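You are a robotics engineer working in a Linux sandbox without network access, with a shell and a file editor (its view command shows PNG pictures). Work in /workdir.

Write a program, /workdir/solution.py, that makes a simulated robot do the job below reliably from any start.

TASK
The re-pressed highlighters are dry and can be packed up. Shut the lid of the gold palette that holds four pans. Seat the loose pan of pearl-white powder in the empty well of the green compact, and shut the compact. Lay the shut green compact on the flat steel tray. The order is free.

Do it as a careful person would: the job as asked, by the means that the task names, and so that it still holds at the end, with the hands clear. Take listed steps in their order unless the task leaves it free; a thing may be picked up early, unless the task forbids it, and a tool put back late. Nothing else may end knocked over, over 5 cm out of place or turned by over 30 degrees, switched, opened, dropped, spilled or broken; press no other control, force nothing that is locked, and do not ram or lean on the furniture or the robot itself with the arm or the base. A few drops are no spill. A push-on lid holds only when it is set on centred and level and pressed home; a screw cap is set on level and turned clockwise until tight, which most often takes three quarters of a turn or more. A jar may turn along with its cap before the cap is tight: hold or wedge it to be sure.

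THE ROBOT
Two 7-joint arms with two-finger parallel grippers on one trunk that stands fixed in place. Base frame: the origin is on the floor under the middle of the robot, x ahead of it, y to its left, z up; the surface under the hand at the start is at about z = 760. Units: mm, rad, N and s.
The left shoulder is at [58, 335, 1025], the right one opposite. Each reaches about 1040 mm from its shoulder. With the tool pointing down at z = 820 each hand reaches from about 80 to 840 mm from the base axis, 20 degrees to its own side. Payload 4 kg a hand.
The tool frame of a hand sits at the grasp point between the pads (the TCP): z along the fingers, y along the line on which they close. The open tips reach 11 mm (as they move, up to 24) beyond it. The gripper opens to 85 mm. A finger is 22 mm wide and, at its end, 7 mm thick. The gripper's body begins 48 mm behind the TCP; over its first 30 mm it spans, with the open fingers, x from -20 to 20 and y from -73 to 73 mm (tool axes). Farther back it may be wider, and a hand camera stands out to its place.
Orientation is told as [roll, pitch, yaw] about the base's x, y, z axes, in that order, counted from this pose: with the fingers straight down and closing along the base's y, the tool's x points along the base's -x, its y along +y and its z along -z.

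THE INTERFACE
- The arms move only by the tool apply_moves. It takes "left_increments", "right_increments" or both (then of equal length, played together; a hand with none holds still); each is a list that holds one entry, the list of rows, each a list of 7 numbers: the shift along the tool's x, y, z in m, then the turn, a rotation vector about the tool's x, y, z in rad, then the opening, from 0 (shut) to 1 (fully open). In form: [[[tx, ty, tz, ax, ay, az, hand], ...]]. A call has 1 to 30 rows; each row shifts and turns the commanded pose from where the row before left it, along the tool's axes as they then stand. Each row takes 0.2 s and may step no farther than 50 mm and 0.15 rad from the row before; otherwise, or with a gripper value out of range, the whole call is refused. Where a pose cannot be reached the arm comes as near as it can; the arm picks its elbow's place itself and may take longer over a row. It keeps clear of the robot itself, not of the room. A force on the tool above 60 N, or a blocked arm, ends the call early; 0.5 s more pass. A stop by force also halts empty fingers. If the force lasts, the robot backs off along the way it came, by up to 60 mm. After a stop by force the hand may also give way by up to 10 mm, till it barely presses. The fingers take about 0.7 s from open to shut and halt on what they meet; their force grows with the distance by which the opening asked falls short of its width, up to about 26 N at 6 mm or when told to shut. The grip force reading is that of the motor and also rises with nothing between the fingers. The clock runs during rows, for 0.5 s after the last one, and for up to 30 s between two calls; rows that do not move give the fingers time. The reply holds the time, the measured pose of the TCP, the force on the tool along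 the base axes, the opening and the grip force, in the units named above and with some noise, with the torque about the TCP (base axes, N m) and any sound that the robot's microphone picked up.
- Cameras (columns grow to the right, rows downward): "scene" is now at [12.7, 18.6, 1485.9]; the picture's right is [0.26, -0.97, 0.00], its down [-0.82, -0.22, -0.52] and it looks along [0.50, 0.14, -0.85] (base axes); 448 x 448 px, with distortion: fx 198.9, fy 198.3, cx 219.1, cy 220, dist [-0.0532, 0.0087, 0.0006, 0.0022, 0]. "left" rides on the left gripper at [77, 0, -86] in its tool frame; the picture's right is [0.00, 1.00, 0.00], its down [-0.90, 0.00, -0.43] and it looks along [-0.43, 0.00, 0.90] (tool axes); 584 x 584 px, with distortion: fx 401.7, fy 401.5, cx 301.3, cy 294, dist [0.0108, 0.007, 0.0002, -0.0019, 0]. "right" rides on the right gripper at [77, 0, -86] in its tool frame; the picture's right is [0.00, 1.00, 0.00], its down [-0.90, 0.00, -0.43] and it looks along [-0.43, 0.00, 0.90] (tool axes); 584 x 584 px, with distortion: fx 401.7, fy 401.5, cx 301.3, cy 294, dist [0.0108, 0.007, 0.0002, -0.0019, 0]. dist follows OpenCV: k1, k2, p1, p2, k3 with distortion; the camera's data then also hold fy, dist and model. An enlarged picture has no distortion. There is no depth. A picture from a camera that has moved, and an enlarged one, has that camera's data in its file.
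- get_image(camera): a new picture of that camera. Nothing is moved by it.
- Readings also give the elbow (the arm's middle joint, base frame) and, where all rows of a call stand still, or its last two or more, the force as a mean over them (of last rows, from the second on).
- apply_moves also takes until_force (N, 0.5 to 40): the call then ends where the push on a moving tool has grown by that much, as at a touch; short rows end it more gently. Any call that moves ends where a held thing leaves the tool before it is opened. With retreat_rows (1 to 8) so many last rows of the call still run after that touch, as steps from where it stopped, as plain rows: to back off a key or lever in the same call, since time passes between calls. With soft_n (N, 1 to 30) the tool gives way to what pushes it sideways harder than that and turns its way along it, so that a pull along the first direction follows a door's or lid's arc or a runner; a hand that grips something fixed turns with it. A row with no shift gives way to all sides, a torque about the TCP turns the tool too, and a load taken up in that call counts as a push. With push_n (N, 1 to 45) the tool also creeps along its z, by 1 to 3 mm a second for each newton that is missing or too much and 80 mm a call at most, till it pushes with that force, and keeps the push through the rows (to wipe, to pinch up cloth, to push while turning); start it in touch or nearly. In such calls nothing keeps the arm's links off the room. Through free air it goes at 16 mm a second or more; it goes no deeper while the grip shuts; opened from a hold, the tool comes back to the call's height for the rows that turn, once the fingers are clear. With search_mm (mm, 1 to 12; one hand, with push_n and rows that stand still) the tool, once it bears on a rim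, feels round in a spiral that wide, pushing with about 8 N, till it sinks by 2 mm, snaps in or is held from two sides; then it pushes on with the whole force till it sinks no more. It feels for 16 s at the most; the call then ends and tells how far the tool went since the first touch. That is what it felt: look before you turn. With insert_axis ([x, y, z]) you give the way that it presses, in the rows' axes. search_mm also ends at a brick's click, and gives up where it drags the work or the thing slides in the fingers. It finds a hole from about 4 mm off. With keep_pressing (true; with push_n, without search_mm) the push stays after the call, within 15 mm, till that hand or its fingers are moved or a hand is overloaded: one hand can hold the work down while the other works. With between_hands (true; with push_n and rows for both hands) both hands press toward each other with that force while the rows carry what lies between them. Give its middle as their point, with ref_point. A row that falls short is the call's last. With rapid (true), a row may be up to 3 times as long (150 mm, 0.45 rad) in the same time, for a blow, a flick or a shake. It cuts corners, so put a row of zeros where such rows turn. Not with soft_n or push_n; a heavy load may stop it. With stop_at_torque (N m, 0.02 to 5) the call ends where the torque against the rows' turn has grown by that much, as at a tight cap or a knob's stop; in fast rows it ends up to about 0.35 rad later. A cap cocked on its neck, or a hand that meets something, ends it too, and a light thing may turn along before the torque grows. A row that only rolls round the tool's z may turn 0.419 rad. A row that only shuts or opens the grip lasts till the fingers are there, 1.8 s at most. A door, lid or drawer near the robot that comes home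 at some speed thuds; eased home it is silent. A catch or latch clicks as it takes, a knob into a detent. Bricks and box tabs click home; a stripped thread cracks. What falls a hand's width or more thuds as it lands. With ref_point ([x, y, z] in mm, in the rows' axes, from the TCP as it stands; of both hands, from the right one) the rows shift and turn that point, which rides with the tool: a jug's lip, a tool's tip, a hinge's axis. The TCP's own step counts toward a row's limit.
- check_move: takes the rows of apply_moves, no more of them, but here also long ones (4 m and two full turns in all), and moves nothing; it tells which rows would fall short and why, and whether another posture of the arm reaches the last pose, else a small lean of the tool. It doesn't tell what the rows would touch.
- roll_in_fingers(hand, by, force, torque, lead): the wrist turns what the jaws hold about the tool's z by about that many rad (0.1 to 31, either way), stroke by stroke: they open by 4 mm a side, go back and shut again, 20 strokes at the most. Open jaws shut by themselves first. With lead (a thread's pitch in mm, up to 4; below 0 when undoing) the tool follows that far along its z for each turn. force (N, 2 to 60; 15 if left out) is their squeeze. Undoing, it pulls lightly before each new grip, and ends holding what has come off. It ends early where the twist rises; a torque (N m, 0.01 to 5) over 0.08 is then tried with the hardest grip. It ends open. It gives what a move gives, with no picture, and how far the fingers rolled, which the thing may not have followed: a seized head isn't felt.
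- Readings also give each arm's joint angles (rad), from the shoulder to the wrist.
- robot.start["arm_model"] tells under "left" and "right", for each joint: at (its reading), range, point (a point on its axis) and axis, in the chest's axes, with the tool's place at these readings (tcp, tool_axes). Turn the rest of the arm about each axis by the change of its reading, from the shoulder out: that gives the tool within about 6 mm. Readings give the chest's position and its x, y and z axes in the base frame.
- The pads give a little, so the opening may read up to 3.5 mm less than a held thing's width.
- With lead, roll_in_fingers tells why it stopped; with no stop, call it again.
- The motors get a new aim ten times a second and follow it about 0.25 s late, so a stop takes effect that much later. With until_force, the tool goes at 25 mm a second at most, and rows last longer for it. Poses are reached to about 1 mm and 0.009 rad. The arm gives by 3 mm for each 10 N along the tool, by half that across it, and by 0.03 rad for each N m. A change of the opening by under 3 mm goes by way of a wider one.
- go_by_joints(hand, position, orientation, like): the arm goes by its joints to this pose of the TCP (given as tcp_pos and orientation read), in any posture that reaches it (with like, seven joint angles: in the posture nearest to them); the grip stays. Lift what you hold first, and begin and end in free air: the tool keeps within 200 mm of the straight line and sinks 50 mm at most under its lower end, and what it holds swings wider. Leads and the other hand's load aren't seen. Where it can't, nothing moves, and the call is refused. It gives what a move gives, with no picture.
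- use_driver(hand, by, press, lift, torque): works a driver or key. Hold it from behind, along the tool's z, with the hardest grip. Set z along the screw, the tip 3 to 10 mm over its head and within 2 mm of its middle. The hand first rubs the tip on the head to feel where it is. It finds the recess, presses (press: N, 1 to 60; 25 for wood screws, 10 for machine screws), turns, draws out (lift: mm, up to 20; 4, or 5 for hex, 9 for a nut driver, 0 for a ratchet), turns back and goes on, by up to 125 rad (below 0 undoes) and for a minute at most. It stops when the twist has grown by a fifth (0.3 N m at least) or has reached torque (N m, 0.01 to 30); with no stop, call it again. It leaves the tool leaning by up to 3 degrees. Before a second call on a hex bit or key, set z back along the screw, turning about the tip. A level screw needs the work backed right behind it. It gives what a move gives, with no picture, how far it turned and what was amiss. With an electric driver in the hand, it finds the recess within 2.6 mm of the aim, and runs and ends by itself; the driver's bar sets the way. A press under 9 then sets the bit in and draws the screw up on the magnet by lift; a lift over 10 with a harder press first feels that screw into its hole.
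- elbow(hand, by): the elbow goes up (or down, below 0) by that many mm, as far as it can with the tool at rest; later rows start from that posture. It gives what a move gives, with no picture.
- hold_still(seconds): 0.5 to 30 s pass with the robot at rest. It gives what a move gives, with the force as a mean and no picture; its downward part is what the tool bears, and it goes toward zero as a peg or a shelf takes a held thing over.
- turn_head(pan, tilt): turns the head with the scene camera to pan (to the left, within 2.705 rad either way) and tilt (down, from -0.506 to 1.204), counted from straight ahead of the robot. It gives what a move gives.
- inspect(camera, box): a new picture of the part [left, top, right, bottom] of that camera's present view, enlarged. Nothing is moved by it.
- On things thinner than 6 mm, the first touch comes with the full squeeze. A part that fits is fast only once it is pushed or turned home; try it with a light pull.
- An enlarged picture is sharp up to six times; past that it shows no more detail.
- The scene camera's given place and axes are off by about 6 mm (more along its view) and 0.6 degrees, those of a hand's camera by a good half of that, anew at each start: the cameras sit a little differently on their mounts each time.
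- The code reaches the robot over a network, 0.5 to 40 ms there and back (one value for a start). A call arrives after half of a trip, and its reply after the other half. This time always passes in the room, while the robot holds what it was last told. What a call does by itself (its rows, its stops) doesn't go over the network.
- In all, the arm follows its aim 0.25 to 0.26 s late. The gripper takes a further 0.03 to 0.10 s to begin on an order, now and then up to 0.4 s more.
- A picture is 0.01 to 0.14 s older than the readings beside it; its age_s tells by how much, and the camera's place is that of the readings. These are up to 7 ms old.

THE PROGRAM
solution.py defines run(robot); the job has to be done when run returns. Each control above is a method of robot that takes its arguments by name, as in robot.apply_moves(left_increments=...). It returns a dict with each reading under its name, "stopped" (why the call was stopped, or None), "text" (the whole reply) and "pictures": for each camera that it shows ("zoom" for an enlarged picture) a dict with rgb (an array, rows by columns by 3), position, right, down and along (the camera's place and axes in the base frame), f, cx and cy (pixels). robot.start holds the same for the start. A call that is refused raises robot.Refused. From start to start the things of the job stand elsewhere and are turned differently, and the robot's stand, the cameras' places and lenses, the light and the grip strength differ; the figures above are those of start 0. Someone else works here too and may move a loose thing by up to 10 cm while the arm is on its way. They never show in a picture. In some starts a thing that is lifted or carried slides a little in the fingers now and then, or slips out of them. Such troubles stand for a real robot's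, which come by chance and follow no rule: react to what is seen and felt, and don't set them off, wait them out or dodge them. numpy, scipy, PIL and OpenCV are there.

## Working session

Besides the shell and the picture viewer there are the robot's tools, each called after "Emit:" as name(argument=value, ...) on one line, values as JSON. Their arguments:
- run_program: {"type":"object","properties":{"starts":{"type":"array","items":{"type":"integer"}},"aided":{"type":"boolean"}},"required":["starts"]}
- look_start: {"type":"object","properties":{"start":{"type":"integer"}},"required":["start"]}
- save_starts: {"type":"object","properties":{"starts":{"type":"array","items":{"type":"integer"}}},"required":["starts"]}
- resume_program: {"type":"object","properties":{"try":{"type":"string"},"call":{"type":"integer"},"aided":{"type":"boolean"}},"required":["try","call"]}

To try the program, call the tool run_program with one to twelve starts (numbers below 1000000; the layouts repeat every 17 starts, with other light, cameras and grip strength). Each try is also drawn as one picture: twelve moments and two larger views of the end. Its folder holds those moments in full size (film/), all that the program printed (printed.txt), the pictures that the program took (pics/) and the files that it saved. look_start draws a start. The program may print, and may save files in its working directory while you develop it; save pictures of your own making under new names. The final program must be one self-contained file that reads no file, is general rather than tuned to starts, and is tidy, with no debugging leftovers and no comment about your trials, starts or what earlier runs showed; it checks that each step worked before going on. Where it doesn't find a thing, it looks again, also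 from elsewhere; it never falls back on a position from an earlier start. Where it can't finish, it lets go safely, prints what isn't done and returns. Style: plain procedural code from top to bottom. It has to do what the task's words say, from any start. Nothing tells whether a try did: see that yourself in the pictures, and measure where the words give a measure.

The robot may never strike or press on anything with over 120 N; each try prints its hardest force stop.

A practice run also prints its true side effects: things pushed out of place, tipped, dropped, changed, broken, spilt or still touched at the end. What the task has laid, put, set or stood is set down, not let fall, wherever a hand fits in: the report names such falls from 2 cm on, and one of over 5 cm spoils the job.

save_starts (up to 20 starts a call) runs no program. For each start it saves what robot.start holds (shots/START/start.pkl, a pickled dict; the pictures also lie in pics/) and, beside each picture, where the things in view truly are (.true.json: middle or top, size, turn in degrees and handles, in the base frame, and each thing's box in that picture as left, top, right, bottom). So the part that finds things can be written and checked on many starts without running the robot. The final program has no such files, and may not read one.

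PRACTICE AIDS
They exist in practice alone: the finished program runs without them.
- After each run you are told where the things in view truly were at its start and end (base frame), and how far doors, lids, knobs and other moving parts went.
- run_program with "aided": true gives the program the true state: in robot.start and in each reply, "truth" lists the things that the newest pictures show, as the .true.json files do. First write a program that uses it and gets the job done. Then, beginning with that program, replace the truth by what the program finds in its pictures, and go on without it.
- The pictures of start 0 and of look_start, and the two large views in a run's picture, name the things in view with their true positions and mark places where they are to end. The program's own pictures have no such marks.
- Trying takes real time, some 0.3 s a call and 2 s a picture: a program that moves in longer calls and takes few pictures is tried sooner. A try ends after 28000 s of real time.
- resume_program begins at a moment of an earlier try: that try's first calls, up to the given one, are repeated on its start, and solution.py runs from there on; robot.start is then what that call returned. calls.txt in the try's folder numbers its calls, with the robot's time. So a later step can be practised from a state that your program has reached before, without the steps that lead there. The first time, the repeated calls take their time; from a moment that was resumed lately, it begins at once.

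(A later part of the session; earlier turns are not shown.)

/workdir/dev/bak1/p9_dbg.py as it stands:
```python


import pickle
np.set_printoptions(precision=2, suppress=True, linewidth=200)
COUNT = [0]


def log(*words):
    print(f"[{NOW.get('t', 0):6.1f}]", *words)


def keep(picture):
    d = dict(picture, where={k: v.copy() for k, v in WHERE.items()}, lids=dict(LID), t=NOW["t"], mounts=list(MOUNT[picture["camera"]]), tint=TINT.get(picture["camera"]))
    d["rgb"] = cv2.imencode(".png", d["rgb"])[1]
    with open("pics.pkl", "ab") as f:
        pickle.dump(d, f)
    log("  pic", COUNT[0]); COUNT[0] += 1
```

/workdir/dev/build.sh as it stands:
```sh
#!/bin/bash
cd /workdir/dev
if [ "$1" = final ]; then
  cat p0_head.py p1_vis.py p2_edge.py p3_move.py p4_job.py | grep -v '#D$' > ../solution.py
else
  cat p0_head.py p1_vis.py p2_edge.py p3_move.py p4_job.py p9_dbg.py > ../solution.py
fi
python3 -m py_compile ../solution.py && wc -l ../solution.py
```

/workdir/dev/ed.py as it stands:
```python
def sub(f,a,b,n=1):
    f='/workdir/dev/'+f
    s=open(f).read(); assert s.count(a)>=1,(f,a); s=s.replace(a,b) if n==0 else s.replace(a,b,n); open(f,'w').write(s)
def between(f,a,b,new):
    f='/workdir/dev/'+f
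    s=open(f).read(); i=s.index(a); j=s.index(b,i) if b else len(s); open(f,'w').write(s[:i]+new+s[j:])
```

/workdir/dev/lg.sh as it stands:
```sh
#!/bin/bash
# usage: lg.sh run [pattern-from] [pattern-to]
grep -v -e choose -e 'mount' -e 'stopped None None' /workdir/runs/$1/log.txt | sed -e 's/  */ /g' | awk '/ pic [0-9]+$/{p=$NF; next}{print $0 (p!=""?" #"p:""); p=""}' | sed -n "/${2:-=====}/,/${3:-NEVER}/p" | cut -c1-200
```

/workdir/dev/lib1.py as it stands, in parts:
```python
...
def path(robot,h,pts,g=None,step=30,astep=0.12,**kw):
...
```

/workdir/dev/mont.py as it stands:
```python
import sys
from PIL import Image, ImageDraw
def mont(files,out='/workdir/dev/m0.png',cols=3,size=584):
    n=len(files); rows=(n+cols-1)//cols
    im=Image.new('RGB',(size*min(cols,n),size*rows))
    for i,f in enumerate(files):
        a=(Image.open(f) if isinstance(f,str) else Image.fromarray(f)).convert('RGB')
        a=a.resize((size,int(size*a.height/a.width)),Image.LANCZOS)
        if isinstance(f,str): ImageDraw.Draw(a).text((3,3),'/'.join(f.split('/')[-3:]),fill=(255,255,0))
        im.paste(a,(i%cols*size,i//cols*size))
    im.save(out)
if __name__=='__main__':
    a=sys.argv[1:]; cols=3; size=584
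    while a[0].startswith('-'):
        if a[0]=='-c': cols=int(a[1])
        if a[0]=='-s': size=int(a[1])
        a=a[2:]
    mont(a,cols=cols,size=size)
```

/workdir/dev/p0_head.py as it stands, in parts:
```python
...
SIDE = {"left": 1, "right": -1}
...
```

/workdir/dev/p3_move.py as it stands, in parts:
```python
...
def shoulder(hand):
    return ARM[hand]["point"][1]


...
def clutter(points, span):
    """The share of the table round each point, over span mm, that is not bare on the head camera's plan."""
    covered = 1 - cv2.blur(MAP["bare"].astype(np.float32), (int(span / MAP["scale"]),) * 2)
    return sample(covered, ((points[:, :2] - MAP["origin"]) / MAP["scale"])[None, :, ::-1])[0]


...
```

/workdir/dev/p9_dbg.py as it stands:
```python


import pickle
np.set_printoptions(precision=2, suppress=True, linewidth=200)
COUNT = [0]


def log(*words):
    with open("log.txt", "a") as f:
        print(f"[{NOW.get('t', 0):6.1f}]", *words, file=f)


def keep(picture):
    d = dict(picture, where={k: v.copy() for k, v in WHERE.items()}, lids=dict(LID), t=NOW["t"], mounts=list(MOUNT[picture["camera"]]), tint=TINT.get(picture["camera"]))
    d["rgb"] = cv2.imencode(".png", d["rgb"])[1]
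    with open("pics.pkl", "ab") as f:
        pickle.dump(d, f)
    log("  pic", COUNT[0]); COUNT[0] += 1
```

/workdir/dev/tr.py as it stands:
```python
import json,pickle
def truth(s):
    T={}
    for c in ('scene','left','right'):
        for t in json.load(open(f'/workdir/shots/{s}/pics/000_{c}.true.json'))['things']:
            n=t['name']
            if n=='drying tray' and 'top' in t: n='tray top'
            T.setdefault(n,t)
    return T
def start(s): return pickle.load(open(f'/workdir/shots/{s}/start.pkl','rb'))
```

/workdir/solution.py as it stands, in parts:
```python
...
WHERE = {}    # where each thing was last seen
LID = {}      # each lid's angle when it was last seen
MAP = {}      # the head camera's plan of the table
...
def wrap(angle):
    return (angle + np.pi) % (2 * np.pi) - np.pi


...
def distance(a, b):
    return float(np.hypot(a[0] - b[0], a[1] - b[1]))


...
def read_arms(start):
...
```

View /workdir/dev/m0.png

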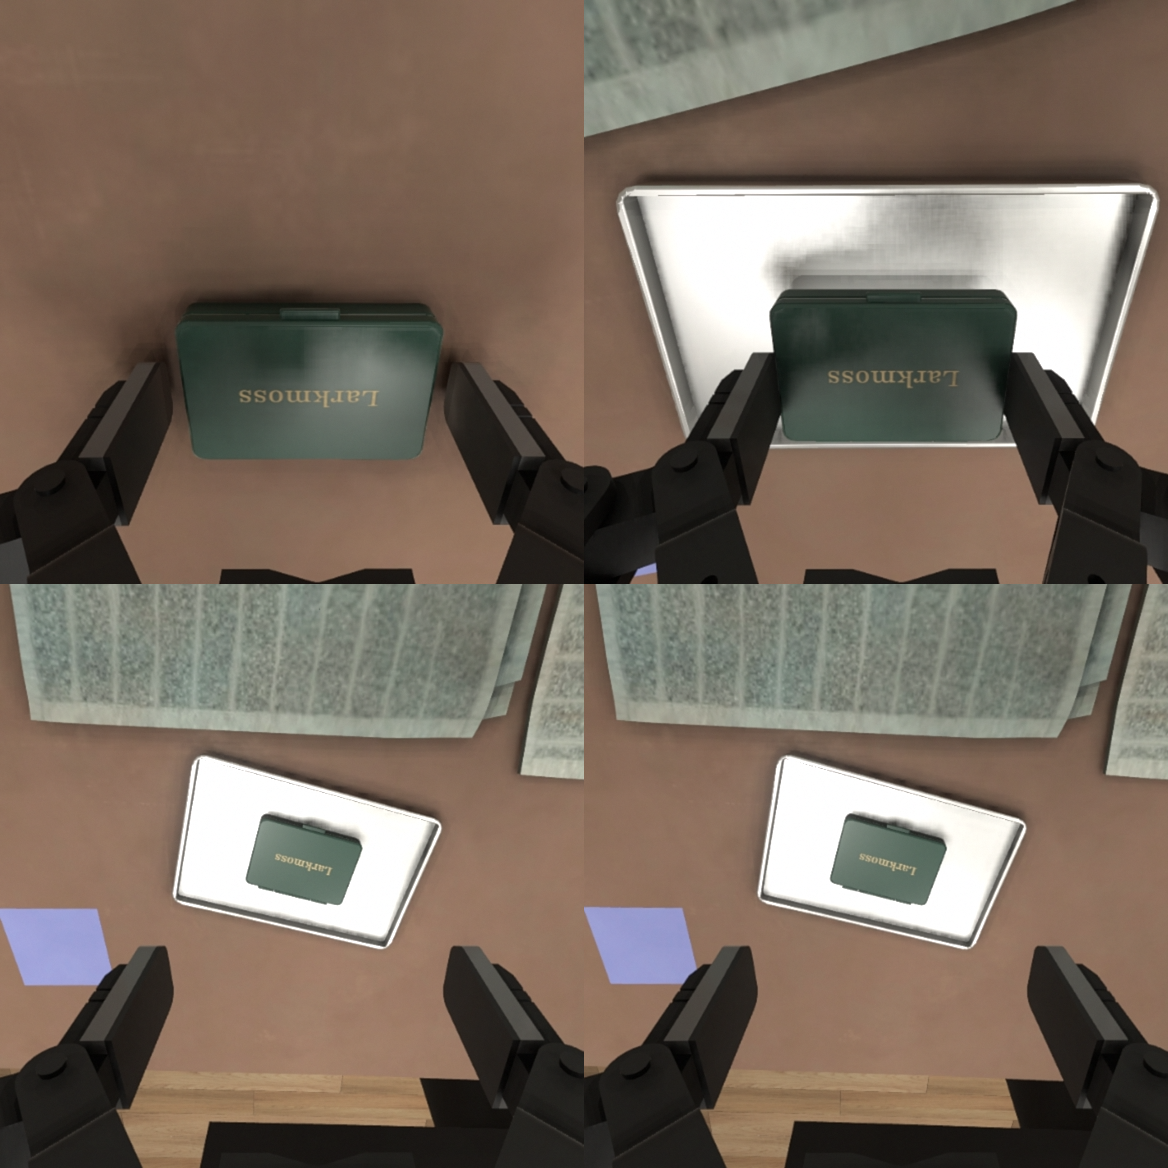

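```bash
cd /workdir/dev && cat t6.py; cat ld.py; ls /workdir/shots | head -30; nproc
```

```text
import sys,time; sys.path.insert(0,'/workdir')
import solution as S
from solution import *
from tr import *
from multiprocessing import Pool
class Stop(Exception): pass
last=[]
def tv(robot,hand,*a): raise Stop(hand)
def aside(robot): raise Stop('ASIDE')
S.travel=tv; S.move_aside=aside; S.find=lambda *a:None
S.log=lambda *a: last.append(a) if a[0]=='choose' else None
MAP.update(bare=np.ones((340,700),bool),scale=2.0,origin=np.array([300,-700.]))
def tryit(f,*a):
    last.clear()
    try: r=f(*a); return 'none' if not r else f'{r[0][0]}{last[-1][2]}'
    except Stop as e: return f'{str(e)[0]}{last[-1][2]}'
    except RuntimeError as e: return 'FAIL'
def one(s):
    T=truth(s); read_arms(start(s)); o=f'{s:2d}'
    for n,k in (('pan','pearl highlighter pan'),('compact','powder compact'),('tray','drying tray')):
        if k not in T: return o+' no '+k
        t=T[k]; WHERE[n]=np.array([*t['centre'][:2],760,wrap(np.radians(t['yaw']+90))])
    pl=T.get('palette lid'); LID.update(compact=1.92,palette=1.83)
    if pl:
        WHERE['palette']=np.array([pl['centre'][0]-2,pl['centre'][1]+44,765,-1.52]); p=WHERE['palette']
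        o+=' pal '+tryit(shut_palette,None)+' look '+' '.join(tryit(look_at,None,p,p[3]+f) for f in (0,np.pi))
    c=WHERE['compact']
    o+=' | clook '+' '.join(tryit(look_at,None,c,c[3]+f) for f in (0,np.pi))
    o+=' pan '+tryit(plan_pan)+' tilt '+tryit(shut_compact,None); LID['compact']=1.05
    o+=' push '+tryit(shut_compact,None); LID['compact']=0
    o+=' tray '+tryit(lay_on_tray,None)
    return o
print('\n'.join(Pool(6).map(one,range(17))))
import pickle,cv2,glob,numpy as np
from mont import mont
np.set_printoptions(precision=2,suppress=True,linewidth=170)
def load(run):
    out=[]
    with open(glob.glob(f'/workdir/runs/{run}/pics.pkl')[0],'rb') as f:
        while True:
            try: d=pickle.load(f)
            except EOFError: break
            d['rgb']=cv2.imdecode(d['rgb'],1); out.append(d)
    return out
RUNS=['007_start%d'%s for s in (0,1,5,8,9,10)]
0
1
10
11
12
13
14
15
16
2
3
4
5
6
7
8
9
2
```

```bash
cd /workdir/dev && cat tr.py && python3 - <<'E'
from tr import *
for s in range(17):
    T=truth(s); o=f'{s:2d}'
    for k in ('pearl highlighter pan','powder compact','drying tray','palette lid'):
        t=T.get(k); o+=' | '+(str([round(v) for v in t['centre'][:2]])+' '+str(round(t.get('yaw',0))) if t else '-')
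    print(o)
E
```

```text
import json,pickle
def truth(s):
    T={}
    for c in ('scene','left','right'):
        for t in json.load(open(f'/workdir/shots/{s}/pics/000_{c}.true.json'))['things']:
            n=t['name']
            if n=='drying tray' and 'top' in t: n='tray top'
            T.setdefault(n,t)
    return T
def start(s): return pickle.load(open(f'/workdir/shots/{s}/start.pkl','rb'))
 0 | [607, -25] 172 | [530, 0] -120 | [469, 268] -121 | [790, -37] 0
 1 | [671, -434] 146 | [545, -271] -168 | [560, 6] 89 | [840, -37] 0
 2 | [506, -409] -21 | [568, -203] 175 | [470, 193] 126 | [790, 13] 0
 3 | [518, -341] -11 | [518, -226] -141 | [416, 341] -65 | [740, 63] 0
 4 | [544, -299] -20 | [542, 25] -59 | [444, 207] -118 | [790, 63] 0
 5 | [462, -473] 104 | [607, -251] -20 | [533, -20] -99 | [790, -37] 0
 6 | [547, -273] 127 | [519, 56] -116 | [495, 447] -73 | [790, 63] 0
 7 | [461, -337] 155 | [507, -188] -105 | [506, 59] -143 | [840, 13] 0
 8 | [444, -369] -150 | [470, 35] 147 | [494, 334] 126 | [840, 13] 0
 9 | [584, -286] -72 | [670, -126] 96 | [488, 255] -77 | [840, -37] 0
10 | [385, 28] -95 | [431, 125] 37 | [414, 314] 86 | [740, 13] 0
11 | [464, -291] 42 | [419, 37] -107 | [495, 379] 114 | [790, 13] 0
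12 | [450, -265] 127 | [479, 21] -53 | [433, 205] 177 | [790, 13] 0
13 | [437, -181] 29 | [619, -320] -21 | - | [790, -37] 0
14 | [416, -357] 26 | [635, -191] 163 | [514, 186] -159 | [790, 13] 0
15 | [464, -137] -51 | [450, -5] -173 | [457, 298] 142 | [740, 63] 0
16 | [597, -323] 11 | [493, -279] 40 | - | [740, 63] 0
```

```bash
cd /workdir/dev && cat > t7.py <<'E'
import sys,time,collections; sys.path.insert(0,'/workdir')
import solution as S
from solution import *
from tr import *
from multiprocessing import Pool
class Stop(Exception): pass
last=[]
def tv(robot,hand,*a): raise Stop(hand)
S.travel=tv; S.find=lambda *a:None; S.survey=lambda *a:None
real_aside=S.move_aside
def aside(robot): raise Stop('ASIDE')
S.move_aside=aside
S.log=lambda *a: last.append(a) if a[0] in('choose','aside') else None
MAP.update(bare=np.ones((340,700),bool),scale=2.0,origin=np.array([300,-700.]))
def tryit(f,*a):
    last.clear()
    try: r=f(*a); return 'none' if not r else 'ok'
    except Stop as e: return 'aside' if str(e)=='ASIDE' else 'ok'
    except RuntimeError as e: return 'FAIL'
def with_aside(f,*a):
    n=0
    while True:
        r=tryit(f,*a)
        if r=='ok' or r=='FAIL' or n==3: return r+'+'*n
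        inside=distance(WHERE['pan'],WHERE['compact'])<7
        got=[]
        pc=S.plan_carry
        def spy(*x): got.append(pc(*x)); return got[-1]
        S.plan_carry=spy
        r=tryit(real_aside,None); S.plan_carry=pc
        if r!='ok': return 'asideFAIL'
        poses=got[-1][1]; yaw=lambda R: np.arctan2(-R[1,0],-R[0,0])
        c=WHERE['compact']; WHERE['compact']=np.r_[poses[-1][0][:2],760,wrap(c[3]+yaw(poses[-1][1])-yaw(poses[0][1]))]
        if inside: WHERE['pan']=WHERE['compact'].copy()
        n+=1
def one(s):
    g=np.random.default_rng(s); read_arms(start(s%17))
    while True:
        U=g.uniform
        P={'pan':(U(360,700),U(-520,150)),'compact':(U(390,700),U(-380,200)),'tray':(U(400,620),U(-100,500))}
        if distance(P['pan'],P['compact'])>85 and distance(P['tray'],P['compact'])>160 and distance(P['tray'],P['pan'])>140: break
    for n in P: WHERE[n]=np.array([*P[n],760,U(-np.pi,np.pi)])
    first={k:v.round(1).tolist() for k,v in WHERE.items() if k!='palette'}
    LID.update(compact=1.92,palette=1.83,pan=0)
    WHERE['palette']=np.array([U(730,850),U(-10,120),765,-1.52])
    o=[tryit(shut_palette,None),with_aside(plan_pan)]
    WHERE['pan']=WHERE['compact'].copy()
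    o.append(with_aside(shut_compact,None)); LID['compact']=1.05
    o.append(tryit(shut_compact,None)); LID['compact']=0
    o.append(with_aside(lay_on_tray,None))
    return s,o,first
t=time.time()
R=Pool(2).map(one,range(int(sys.argv[1])))
for i,n in enumerate(('palette','pan','tilt','push','tray')): print(n,collections.Counter(r[1][i] for r in R))
for r in R:
    if any(not x.startswith('ok') for x in r[1]): print(r)
print(time.time()-t)
E
OMP_NUM_THREADS=1 OPENBLAS_NUM_THREADS=1 timeout 550 python3 t7.py 300
```

```text
palette Counter({'ok': 300})
pan Counter({'ok': 277, 'ok+': 19, 'ok+++': 2, 'none+++': 1, 'ok++': 1})
tilt Counter({'ok': 286, 'ok+': 14})
push Counter({'ok': 300})
tray Counter({'ok': 231, 'ok+': 69})
(118, ['ok', 'none+++', 'ok', 'ok', 'ok'], {'pan': [676.4, 108.2, 760.0, 1.1], 'compact': [476.0, -255.0, 760.0, 2.7], 'tray': [516.7, -78.0, 760.0, -0.4]})
50.10388207435608
```

```bash
cd /workdir/dev && sed -e 's/^t=time.time()/import sys\nfor s in map(int,sys.argv[1:]):\n    pass/' t7.py > /dev/null; cat > t8.py <<'E'
src=open('t7.py').read().split('t=time.time()\nR=')[0]
src=src.replace("        n+=1\n","        n+=1; V and print('   moved to',WHERE['compact'].round(2),'pan',WHERE['pan'].round(2))\n")
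V=False
exec(src)
R=Pool(2).map(one,range(300,900))
for i,n in enumerate(('palette','pan','tilt','push','tray')): print(n,collections.Counter(r[1][i] for r in R))
V=True
for s,o,f in R:
    if any('++' in x or not x.startswith('ok') for x in o): print(s,o,f); one(s)
E
OMP_NUM_THREADS=1 OPENBLAS_NUM_THREADS=1 timeout 550 python3 t8.py
```

```text
palette Counter({'ok': 600})
pan Counter({'ok': 552, 'ok+': 39, 'ok++': 6, 'none+++': 2, 'ok+++': 1})
tilt Counter({'ok': 554, 'ok+': 46})
push Counter({'ok': 600})
tray Counter({'ok': 472, 'ok+': 128})
329 ['ok', 'none+++', 'ok', 'ok', 'ok'] {'pan': [676.6, 104.5, 760.0, 2.3], 'compact': [467.7, -319.9, 760.0, 1.5], 'tray': [482.6, 213.4, 760.0, -1.1]}
   moved to [ 480.   -200.    760.      1.57] pan [676.58 104.5  760.     2.31]
   moved to [ 500.   -140.    760.      1.57] pan [676.58 104.5  760.     2.31]
   moved to [ 480.   -200.    760.      1.57] pan [676.58 104.5  760.     2.31]
375 ['ok', 'ok++', 'ok', 'ok', 'ok'] {'pan': [676.2, 93.1, 760.0, -1.9], 'compact': [545.5, -243.0, 760.0, 3.0], 'tray': [550.0, 448.7, 760.0, -1.1]}
   moved to [ 500.   -180.    760.      1.57] pan [676.21  93.07 760.    -1.88]
   moved to [ 480.   -120.    760.      1.57] pan [676.21  93.07 760.    -1.88]
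381 ['ok', 'ok++', 'ok', 'ok', 'ok'] {'pan': [635.4, -390.2, 760.0, 1.3], 'compact': [567.3, 147.0, 760.0, -2.9], 'tray': [496.1, -18.4, 760.0, -0.7]}
   moved to [520.   100.   760.    -1.57] pan [ 635.35 -390.21  760.      1.26]
   moved to [500.    40.   760.    -1.57] pan [ 635.35 -390.21  760.      1.26]
411 ['ok', 'ok+++', 'ok', 'ok', 'ok'] {'pan': [625.0, 148.1, 760.0, -2.7], 'compact': [612.4, -177.7, 760.0, 1.4], 'tray': [521.4, 282.7, 760.0, -3.0]}
   moved to [ 560.   -120.    760.      1.57] pan [624.99 148.12 760.    -2.71]
   moved to [ 500.   -140.    760.      1.57] pan [624.99 148.12 760.    -2.71]
   moved to [480.   -80.   760.     1.57] pan [624.99 148.12 760.    -2.71]
491 ['ok', 'none+++', 'ok', 'ok', 'ok'] {'pan': [620.0, 122.4, 760.0, -1.9], 'compact': [486.2, -327.4, 760.0, 1.9], 'tray': [451.0, 18.0, 760.0, -0.2]}
   moved to [ 480.   -180.    760.      1.57] pan [619.98 122.41 760.    -1.88]
   moved to [ 500.   -120.    760.      1.57] pan [619.98 122.41 760.    -1.88]
   moved to [ 480.   -180.    760.      1.57] pan [619.98 122.41 760.    -1.88]
542 ['ok', 'ok++', 'ok', 'ok', 'ok'] {'pan': [693.1, 80.2, 760.0, 1.5], 'compact': [396.2, -362.6, 760.0, 2.0], 'tray': [517.2, 292.0, 760.0, -1.3]}
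   moved to [ 480.   -180.    760.      1.57] pan [693.11  80.16 760.     1.47]
   moved to [ 500.   -120.    760.      1.57] pan [693.11  80.16 760.     1.47]
622 ['ok', 'ok++', 'ok', 'ok', 'ok'] {'pan': [423.0, -482.5, 760.0, 1.4], 'compact': [464.1, 186.3, 760.0, -1.7], 'tray': [484.6, -98.6, 760.0, -2.4]}
   moved to [520.   160.   760.    -1.57] pan [ 423.03 -482.45  760.      1.36]
   moved to [500.   100.   760.    -1.57] pan [ 423.03 -482.45  760.      1.36]
696 ['ok', 'ok++', 'ok', 'ok', 'ok'] {'pan': [460.8, -294.3, 760.0, -0.4], 'compact': [606.2, 129.9, 760.0, -2.6], 'tray': [461.0, 227.2, 760.0, 0.8]}
   moved to [540.   120.   760.    -1.57] pan [ 460.8  -294.32  760.     -0.42]
   moved to [480.   100.   760.    -1.57] pan [ 460.8  -294.32  760.     -0.42]
750 ['ok', 'ok++', 'ok', 'ok', 'ok'] {'pan': [600.1, -418.0, 760.0, 0.4], 'compact': [579.8, 102.5, 760.0, -1.8], 'tray': [403.0, 174.4, 760.0, 2.5]}
   moved to [520.   120.   760.    -1.57] pan [ 600.1  -418.05  760.      0.4 ]
   moved to [500.    60.   760.    -1.57] pan [ 600.1  -418.05  760.      0.4 ]
```

```bash
cd /workdir/dev && mkdir -p bak2 && cp p*.py bak2/ && python3 - <<'E'
from ed import *
between('p4_job.py',"    for point, covered in zip(points, clutter(points, 150)):","    log(\"aside\"",'''    for point, covered in zip(points, clutter(points, 150)):
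        reach, way = max(distance(point, shoulder(hand)) for hand in SIDE), distance(point, place)
        if reach < 680 and way > 60:
            crowd = max(0, 170 - distance(point, WHERE["pan"])) if distance(place, WHERE["pan"]) > 15 else 0
            spots.append((reach + 0.5 * way + 4000 * covered + 10 * crowd, tuple(point)))
''')
E
./build.sh && OMP_NUM_THREADS=1 OPENBLAS_NUM_THREADS=1 timeout 550 python3 t8.py
```

```text
1136 ../solution.py
palette Counter({'ok': 600})
pan Counter({'ok': 552, 'ok+': 48})
tilt Counter({'ok': 554, 'ok+': 46})
push Counter({'ok': 600})
tray Counter({'ok': 470, 'ok+': 130})
```

```bash
cd /workdir && cat > solution.py <<'E'
def run(robot):
    for _ in range(15):
        robot.hold_still(seconds=30)
E
echo done
```

```text
done
```

Emit:
run_program(starts=[33,37,39,56], aided=true)

```text
start 33: the program ran to its end; ended at 458 s after 15 calls; force stops 0; side effects: none; picture: runs/017_start33/film.png
truly, at the start (base frame, mm): palette lid middle [740.0, 63.0, 804.0], turned to 105.0 degrees (shut 0.0, open 180.0); pearl highlighter pan middle [597.0, -323.0, 762.0], turned 11.0 degrees; well of the compact top [493.0, -279.0, 763.0], turned 40.0 degrees; compact lid middle [468.0, -249.0, 792.0], turned to 110.1 degrees (shut 0.0, open 110.0); powder compact middle [493.0, -279.0, 764.0], turned 40.0 degrees; drying tray top [470.0, 455.0, 761.0], turned -122.0 degrees; sticky note middle [450.0, 650.0, 760.0], its own corners [[412.0, 685.0, 760.0], [415.0, 612.0, 760.0], [488.0, 615.0, 760.0], [485.0, 688.0, 760.0]], 100% lying open; drying tray middle [470.0, 455.0, 764.0], turned -122.0 degrees; sticky note middle [450.0, 750.0, 760.0], its own corners [[411.0, 784.0, 760.0], [416.0, 711.0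, 760.0], [489.0, 716.0, 760.0], [484.0, 789.0, 760.0]], 100% lying open; digital scale tare button middle [629.0, 760.0, 779.0], slid to -0.0 (shut 0.0, open 2.0); pan tamper middle [750.0, -295.0, 789.0], turned -75.0 degrees; paper towel middle [723.0, -155.0, 761.0], its own corners [[702.0, -77.0, 764.0], [647.0, -183.0, 760.0], [745.0, -233.0, 760.0], [799.0, -127.0, 761.0]], 100% lying open; face cloth middle [760.0, 485.0, 773.0], its own corners [[623.0, 625.0, 768.0], [627.0, 361.0, 767.0], [893.0, 363.0, 775.0], [890.0, 609.0, 775.0]], 100% lying open; sponge middle [640.0, -550.0, 776.0]; face cloth middle [767.0, 474.0, 763.0], its own corners [[626.0, 604.0, 763.0], [640.0, 342.0, 763.0], [911.0, 358.0, 763.0], [898.0, 604.0, 763.0]], 100% lying open; digital scale middle [715.0, 815.0, 769.0], turned -90.0 degrees
truly, at the end (base frame, mm): palette lid middle [740.0, 63.0, 804.0], turned to 105.0 degrees (shut 0.0, open 180.0); pearl highlighter pan middle [597.0, -323.0, 762.0], turned 11.0 degrees; well of the compact top [493.0, -279.0, 763.0], turned 40.0 degrees; compact lid middle [468.0, -249.0, 792.0], turned to 110.1 degrees (shut 0.0, open 110.0); powder compact middle [493.0, -279.0, 764.0], turned 40.0 degrees; drying tray top [470.0, 455.0, 761.0], turned -122.0 degrees; sticky note middle [450.0, 650.0, 760.0], its own corners [[412.0, 685.0, 760.0], [415.0, 612.0, 760.0], [488.0, 615.0, 760.0], [485.0, 688.0, 760.0]], 100% lying open; drying tray middle [470.0, 455.0, 764.0], turned -122.0 degrees; sticky note middle [450.0, 750.0, 760.0], its own corners [[411.0, 784.0, 760.0], [416.0, 711.0, 760.0], [489.0, 716.0, 760.0], [484.0, 789.0, 760.0]], 100% lying open; digital scale tare button middle [629.0, 760.0, 779.0], slid to -0.0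 (shut 0.0, open 2.0); pan tamper middle [750.0, -295.0, 789.0], turned -75.0 degrees; paper towel middle [723.0, -155.0, 761.0], its own corners [[702.0, -77.0, 764.0], [647.0, -183.0, 760.0], [745.0, -233.0, 760.0], [799.0, -127.0, 761.0]], 100% lying open; face cloth middle [760.0, 485.0, 773.0], its own corners [[623.0, 625.0, 768.0], [627.0, 361.0, 767.0], [893.0, 363.0, 775.0], [890.0, 609.0, 775.0]], 100% lying open; sponge middle [640.0, -550.0, 776.0]; face cloth middle [767.0, 474.0, 763.0], its own corners [[626.0, 604.0, 763.0], [640.0, 342.0, 763.0], [911.0, 358.0, 763.0], [898.0, 604.0, 763.0]], 100% lying open; digital scale middle [715.0, 815.0, 769.0], turned -90.0 degrees
truly, parts that move: palette lid turns from 0 (shut) to 180 (open) degrees: 105 at the start, 105 to 105 on the way, 105 at the end; compact lid turns from 0 (shut) to 110 (open) degrees: 110.1 at the start, 110.1 to 110.1 on the way, 110.1 at the end; digital scale tare button slides from 0 (shut) to 2 (open) mm: -0 at the start, -0 to -0 on the way, -0 at the end

start 37: the program ran to its end; ended at 458 s after 15 calls; force stops 0; side effects: none; picture: runs/017_start37/film.png
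truly, at the start (base frame, mm): palette lid middle [740.0, 63.0, 804.0], turned to 105.0 degrees (shut 0.0, open 180.0); pearl highlighter pan middle [518.0, -341.0, 762.0], turned -11.0 degrees; well of the compact top [518.0, -226.0, 763.0], turned -141.0 degrees; compact lid middle [542.0, -256.0, 792.0], turned to 110.1 degrees (shut 0.0, open 110.0); powder compact middle [518.0, -226.0, 764.0], turned -141.0 degrees; drying tray top [416.0, 341.0, 761.0], turned -65.0 degrees; sponge middle [640.0, -550.0, 776.0]; pan tamper middle [750.0, -295.0, 789.0], turned -75.0 degrees; sticky note middle [450.0, 650.0, 760.0], its own corners [[412.0, 685.0, 760.0], [415.0, 612.0, 760.0], [488.0, 615.0, 760.0], [485.0, 688.0, 760.0]], 100% lying open; sticky note middle [450.0, 750.0, 760.0], its own corners [[411.0, 784.0, 760.0], [416.0, 711.0, 760.0], [489.0, 716.0, 760.0], [484.0, 789.0, 760.0]], 100% lying open; porcelain mixing dish middle [795.0, -450.0, 775.0], turned -90.0 degrees; paper towel middle [723.0, -155.0, 761.0], its own corners [[702.0, -77.0, 764.0], [647.0, -183.0, 760.0], [745.0, -233.0, 760.0], [799.0, -127.0, 761.0]], 100% lying open; digital scale tare button middle [629.0, 760.0, 779.0], slid to -0.0 (shut 0.0, open 2.0); dial middle [800.0, -580.0, 808.0], turned to 0.0 degrees (shut 0.0, open 355.0); kitchen timer middle [800.0, -580.0, 777.0], turned -110.0 degrees; drying tray middle [416.0, 341.0, 764.0], turned -65.0 degrees
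truly, at the end (base frame, mm): palette lid middle [740.0, 63.0, 804.0], turned to 105.0 degrees (shut 0.0, open 180.0); pearl highlighter pan middle [518.0, -341.0, 762.0], turned -11.0 degrees; well of the compact top [518.0, -226.0, 763.0], turned -141.0 degrees; compact lid middle [542.0, -256.0, 792.0], turned to 110.1 degrees (shut 0.0, open 110.0); powder compact middle [518.0, -226.0, 764.0], turned -141.0 degrees; drying tray top [416.0, 341.0, 761.0], turned -65.0 degrees; sponge middle [640.0, -550.0, 776.0]; pan tamper middle [750.0, -295.0, 789.0], turned -75.0 degrees; sticky note middle [450.0, 650.0, 760.0], its own corners [[412.0, 685.0, 760.0], [415.0, 612.0, 760.0], [488.0, 615.0, 760.0], [485.0, 688.0, 760.0]], 100% lying open; sticky note middle [450.0, 750.0, 760.0], its own corners [[411.0, 784.0, 760.0], [416.0, 711.0, 760.0], [489.0, 716.0, 760.0], [484.0, 789.0, 760.0]], 100% lying open; porcelain mixing dish middle [795.0, -450.0, 775.0], turned -90.0 degrees; paper towel middle [723.0, -155.0, 761.0], its own corners [[702.0, -77.0, 764.0], [647.0, -183.0, 760.0], [745.0, -233.0, 760.0], [799.0, -127.0, 761.0]], 100% lying open; digital scale tare button middle [629.0, 760.0, 779.0], slid to -0.0 (shut 0.0, open 2.0); dial middle [800.0, -580.0, 808.0], turned to 0.0 degrees (shut 0.0, open 355.0); kitchen timer middle [800.0, -580.0, 777.0], turned -110.0 degrees; drying tray middle [416.0, 341.0, 764.0], turned -65.0 degrees
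truly, parts that move: palette lid turns from 0 (shut) to 180 (open) degrees: 105 at the start, 105 to 105 on the way, 105 at the end; compact lid turns from 0 (shut) to 110 (open) degrees: 110.1 at the start, 110.1 to 110.1 on the way, 110.1 at the end; digital scale tare button slides from 0 (shut) to 2 (open) mm: -0 at the start, -0 to -0 on the way, -0 at the end; dial turns from 0 (shut) to 355 (open) degrees: 0 at the start, 0 to 0 on the way, 0 at the end

start 39: the program ran to its end; ended at 458 s after 15 calls; force stops 0; side effects: none; picture: runs/017_start39/film.png
truly, at the start (base frame, mm): palette lid middle [790.0, -37.0, 804.0], turned to 105.0 degrees (shut 0.0, open 180.0); pearl highlighter pan middle [462.0, -473.0, 762.0], turned 104.0 degrees; well of the compact top [607.0, -251.0, 763.0], turned -20.0 degrees; compact lid middle [620.0, -215.0, 792.0], turned to 110.1 degrees (shut 0.0, open 110.0); powder compact middle [607.0, -251.0, 764.0], turned -20.0 degrees; drying tray top [533.0, -20.0, 761.0], turned -99.0 degrees; drying tray middle [533.0, -20.0, 764.0], turned -99.0 degrees; peach highlighter pan middle [742.0, 4.0, 771.0], turned -87.0 degrees; copper highlighter pan middle [773.0, 6.0, 771.0], turned -87.0 degrees; highlighter palette middle [788.0, 7.0, 770.0], turned -87.0 degrees; lipstick cap middle [785.0, 135.0, 775.0], turned 86.0 degrees; bronze highlighter pan middle [803.0, 8.0, 771.0], turned -87.0 degrees; ribbed hand towel middle [798.0, 50.0, 763.0], its own corners [[655.0, 223.0, 763.0], [665.0, -126.0, 763.0], [924.0, -138.0, 763.0], [920.0, 233.0, 763.0]], 100% lying open; silicone applicator brush middle [792.0, 169.0, 769.0], turned 0.0 degrees; lipstick middle [819.0, 132.0, 775.0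], turned 86.0 degrees; pan tamper middle [800.0, -395.0, 789.0], turned -75.0 degrees
truly, at the end (base frame, mm): palette lid middle [790.0, -37.0, 804.0], turned to 105.0 degrees (shut 0.0, open 180.0); pearl highlighter pan middle [462.0, -473.0, 762.0], turned 104.0 degrees; well of the compact top [607.0, -251.0, 763.0], turned -20.0 degrees; compact lid middle [620.0, -215.0, 792.0], turned to 110.1 degrees (shut 0.0, open 110.0); powder compact middle [607.0, -251.0, 764.0], turned -20.0 degrees; drying tray top [533.0, -20.0, 761.0], turned -99.0 degrees; drying tray middle [533.0, -20.0, 764.0], turned -99.0 degrees; peach highlighter pan middle [742.0, 4.0, 771.0], turned -87.0 degrees; copper highlighter pan middle [773.0, 6.0, 771.0], turned -87.0 degrees; highlighter palette middle [788.0, 7.0, 770.0], turned -87.0 degrees; lipstick cap middle [785.0, 135.0, 775.0], turned 86.0 degrees; bronze highlighter pan middle [803.0, 8.0, 771.0], turned -87.0 degrees; ribbed hand towel middle [798.0, 50.0, 763.0], its own corners [[655.0, 223.0, 763.0], [665.0, -126.0, 763.0], [924.0, -138.0, 763.0], [920.0, 233.0, 763.0]], 100% lying open; silicone applicator brush middle [792.0, 169.0, 769.0], turned 0.0 degrees; lipstick middle [819.0, 132.0, 775.0], turned 86.0 degrees; pan tamper middle [800.0, -395.0, 789.0], turned -75.0 degrees
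truly, parts that move: palette lid turns from 0 (shut) to 180 (open) degrees: 105 at the start, 105 to 105 on the way, 105 at the end; compact lid turns from 0 (shut) to 110 (open) degrees: 110.1 at the start, 110.1 to 110.1 on the way, 110.1 at the end

start 56: the program ran to its end; ended at 458 s after 15 calls; force stops 0; side effects: none; picture: runs/017_start56/film.png
truly, at the start (base frame, mm): palette lid middle [790.0, -37.0, 804.0], turned to 105.0 degrees (shut 0.0, open 180.0); pearl highlighter pan middle [462.0, -473.0, 762.0], turned 104.0 degrees; well of the compact top [607.0, -251.0, 763.0], turned -20.0 degrees; compact lid middle [620.0, -215.0, 792.0], turned to 110.1 degrees (shut 0.0, open 110.0); powder compact middle [607.0, -251.0, 764.0], turned -20.0 degrees; drying tray top [533.0, -20.0, 761.0], turned -99.0 degrees; drying tray middle [533.0, -20.0, 764.0], turned -99.0 degrees; sponge middle [690.0, -650.0, 776.0]
truly, at the end (base frame, mm): palette lid middle [790.0, -37.0, 804.0], turned to 105.0 degrees (shut 0.0, open 180.0); pearl highlighter pan middle [462.0, -473.0, 762.0], turned 104.0 degrees; well of the compact top [607.0, -251.0, 763.0], turned -20.0 degrees; compact lid middle [620.0, -215.0, 792.0], turned to 110.1 degrees (shut 0.0, open 110.0); powder compact middle [607.0, -251.0, 764.0], turned -20.0 degrees; drying tray top [533.0, -20.0, 761.0], turned -99.0 degrees; drying tray middle [533.0, -20.0, 764.0], turned -99.0 degrees; sponge middle [690.0, -650.0, 776.0]
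truly, parts that move: palette lid turns from 0 (shut) to 180 (open) degrees: 105 at the start, 105 to 105 on the way, 105 at the end; compact lid turns from 0 (shut) to 110 (open) degrees: 110.1 at the start, 110.1 to 110.1 on the way, 110.1 at the end
```

```bash
cd /workdir/dev && ./build.sh final
```

```text
1095 ../solution.py
```

```bash
cd /workdir/dev && ./lg.sh 016_start56 shut_compact lay_on_tray | grep joint; ./lg.sh 015_start33 shut_compact lay_on_tray | grep joint; ./lg.sh 015_start37 shut_compact lay_on_tray | grep joint
./build.sh final; cd ..; echo '--- leftovers'; grep -n -E '#D|log\(|keep\(|pickle|open\(|truth|print\(' solution.py; echo '--- long lines'; awk 'length>120{print FNR": "length}' solution.py; echo '--- comments'; grep -n '#' solution.py | grep -v -e '-----'
python3 - <<'E'
import ast,collections
src=open('/workdir/solution.py').read(); t=ast.parse(src)
loads=collections.Counter(n.id for n in ast.walk(t) if isinstance(n,ast.Name) and isinstance(n.ctx,ast.Load))
print('unused top-level:',[f.name for f in t.body if isinstance(f,ast.FunctionDef) and not loads[f.name]],
      [n.id for a in t.body if isinstance(a,ast.Assign) for g in a.targets for n in ast.walk(g) if isinstance(n,ast.Name) and not loads[n.id]])
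for f in t.body:
    if isinstance(f,ast.FunctionDef):
        L={n.id for n in ast.walk(f) if isinstance(n,ast.Name) and isinstance(n.ctx,ast.Load)}
        S={n.id for n in ast.walk(f) if isinstance(n,ast.Name) and isinstance(n.ctx,ast.Store)}|{a.arg for a in f.args.args}
        if S-L-{'_'}: print(f.name,S-L-{'_'})
E
```

```text
[ 250.2] joint compact 0.8 [ 606.68 -250.98 760. 1.23] 1.9 3 #24
[ 300.1] joint compact 0.77 [ 606.68 -252.48 760. 1.19] 0.96 3 #27
[ 351.5] joint compact 0.81 [ 605.18 -252.48 760. 1.24] 0.0 3 #30
[ 233.8] joint compact 0.8 [ 492.7 -277.98 760. 2.26] 1.88 3 #24
[ 280.1] joint compact 0.73 [ 492.7 -279.48 760. 2.31] 1.03 3 #27
[ 327.3] joint compact 0.82 [ 494.2 -280.98 760. 2.29] 0.0 3 #30
[ 309.5] joint compact 0.79 [ 517.97 -227.84 760. -0.89] 1.88 3 #32
[ 357.1] joint compact 0.75 [ 516.47 -226.34 760. -0.92] 1.04 3 #35
[ 398.0] joint compact 0.8 [ 516.47 -224.84 760. 2.24] 0.0 3 #38
1095 ../solution.py
--- leftovers
156:    light = np.log(rgb.astype(np.float32) + 6)
1080:            print(f"Not done: {'; '.join(words for _, words in steps[index:])} ({trouble}).")
--- long lines
--- comments
15:CLEAR = 925.0    # at this height the hands swing over everything on the table
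16:CARRY = {"pan": 17.0, "compact": 28.0}    # how far above the table the fingertips carry things
21:# Mixes of red, green and blue; PEARL tells the powder from the pan's rose-gold rim.
24:# size: the body's x, y, z. foot: how far above the table it stands.
25:# hinge: its x and z. lid: its length and thickness. open: its angle when wide open.
32:POWDER = (27.0, 48.0, 4.0)    # the powder's face in the pan: x, y and height
33:WELL = (30.6, 51.6, 8.0)      # the well's mouth in the compact: x, y and height
34:DECK = TABLE + WELL[2]        # the level of the compact's face round the well
36:ARM = {}      # each arm's geometry
37:NOW = {}      # the newest readings
38:AIM = {}      # each hand's commanded position and axes
39:GRIP = {}     # each hand's commanded opening
40:TINT = {}     # the colour of the bare table in each camera
41:MOUNT = {}    # estimates of each hand camera's shift and turn on its mount
42:WHERE = {}    # where each thing was last seen
43:LID = {}      # each lid's angle when it was last seen
44:MAP = {}      # the head camera's plan of the table
unused top-level: ['run'] []
```

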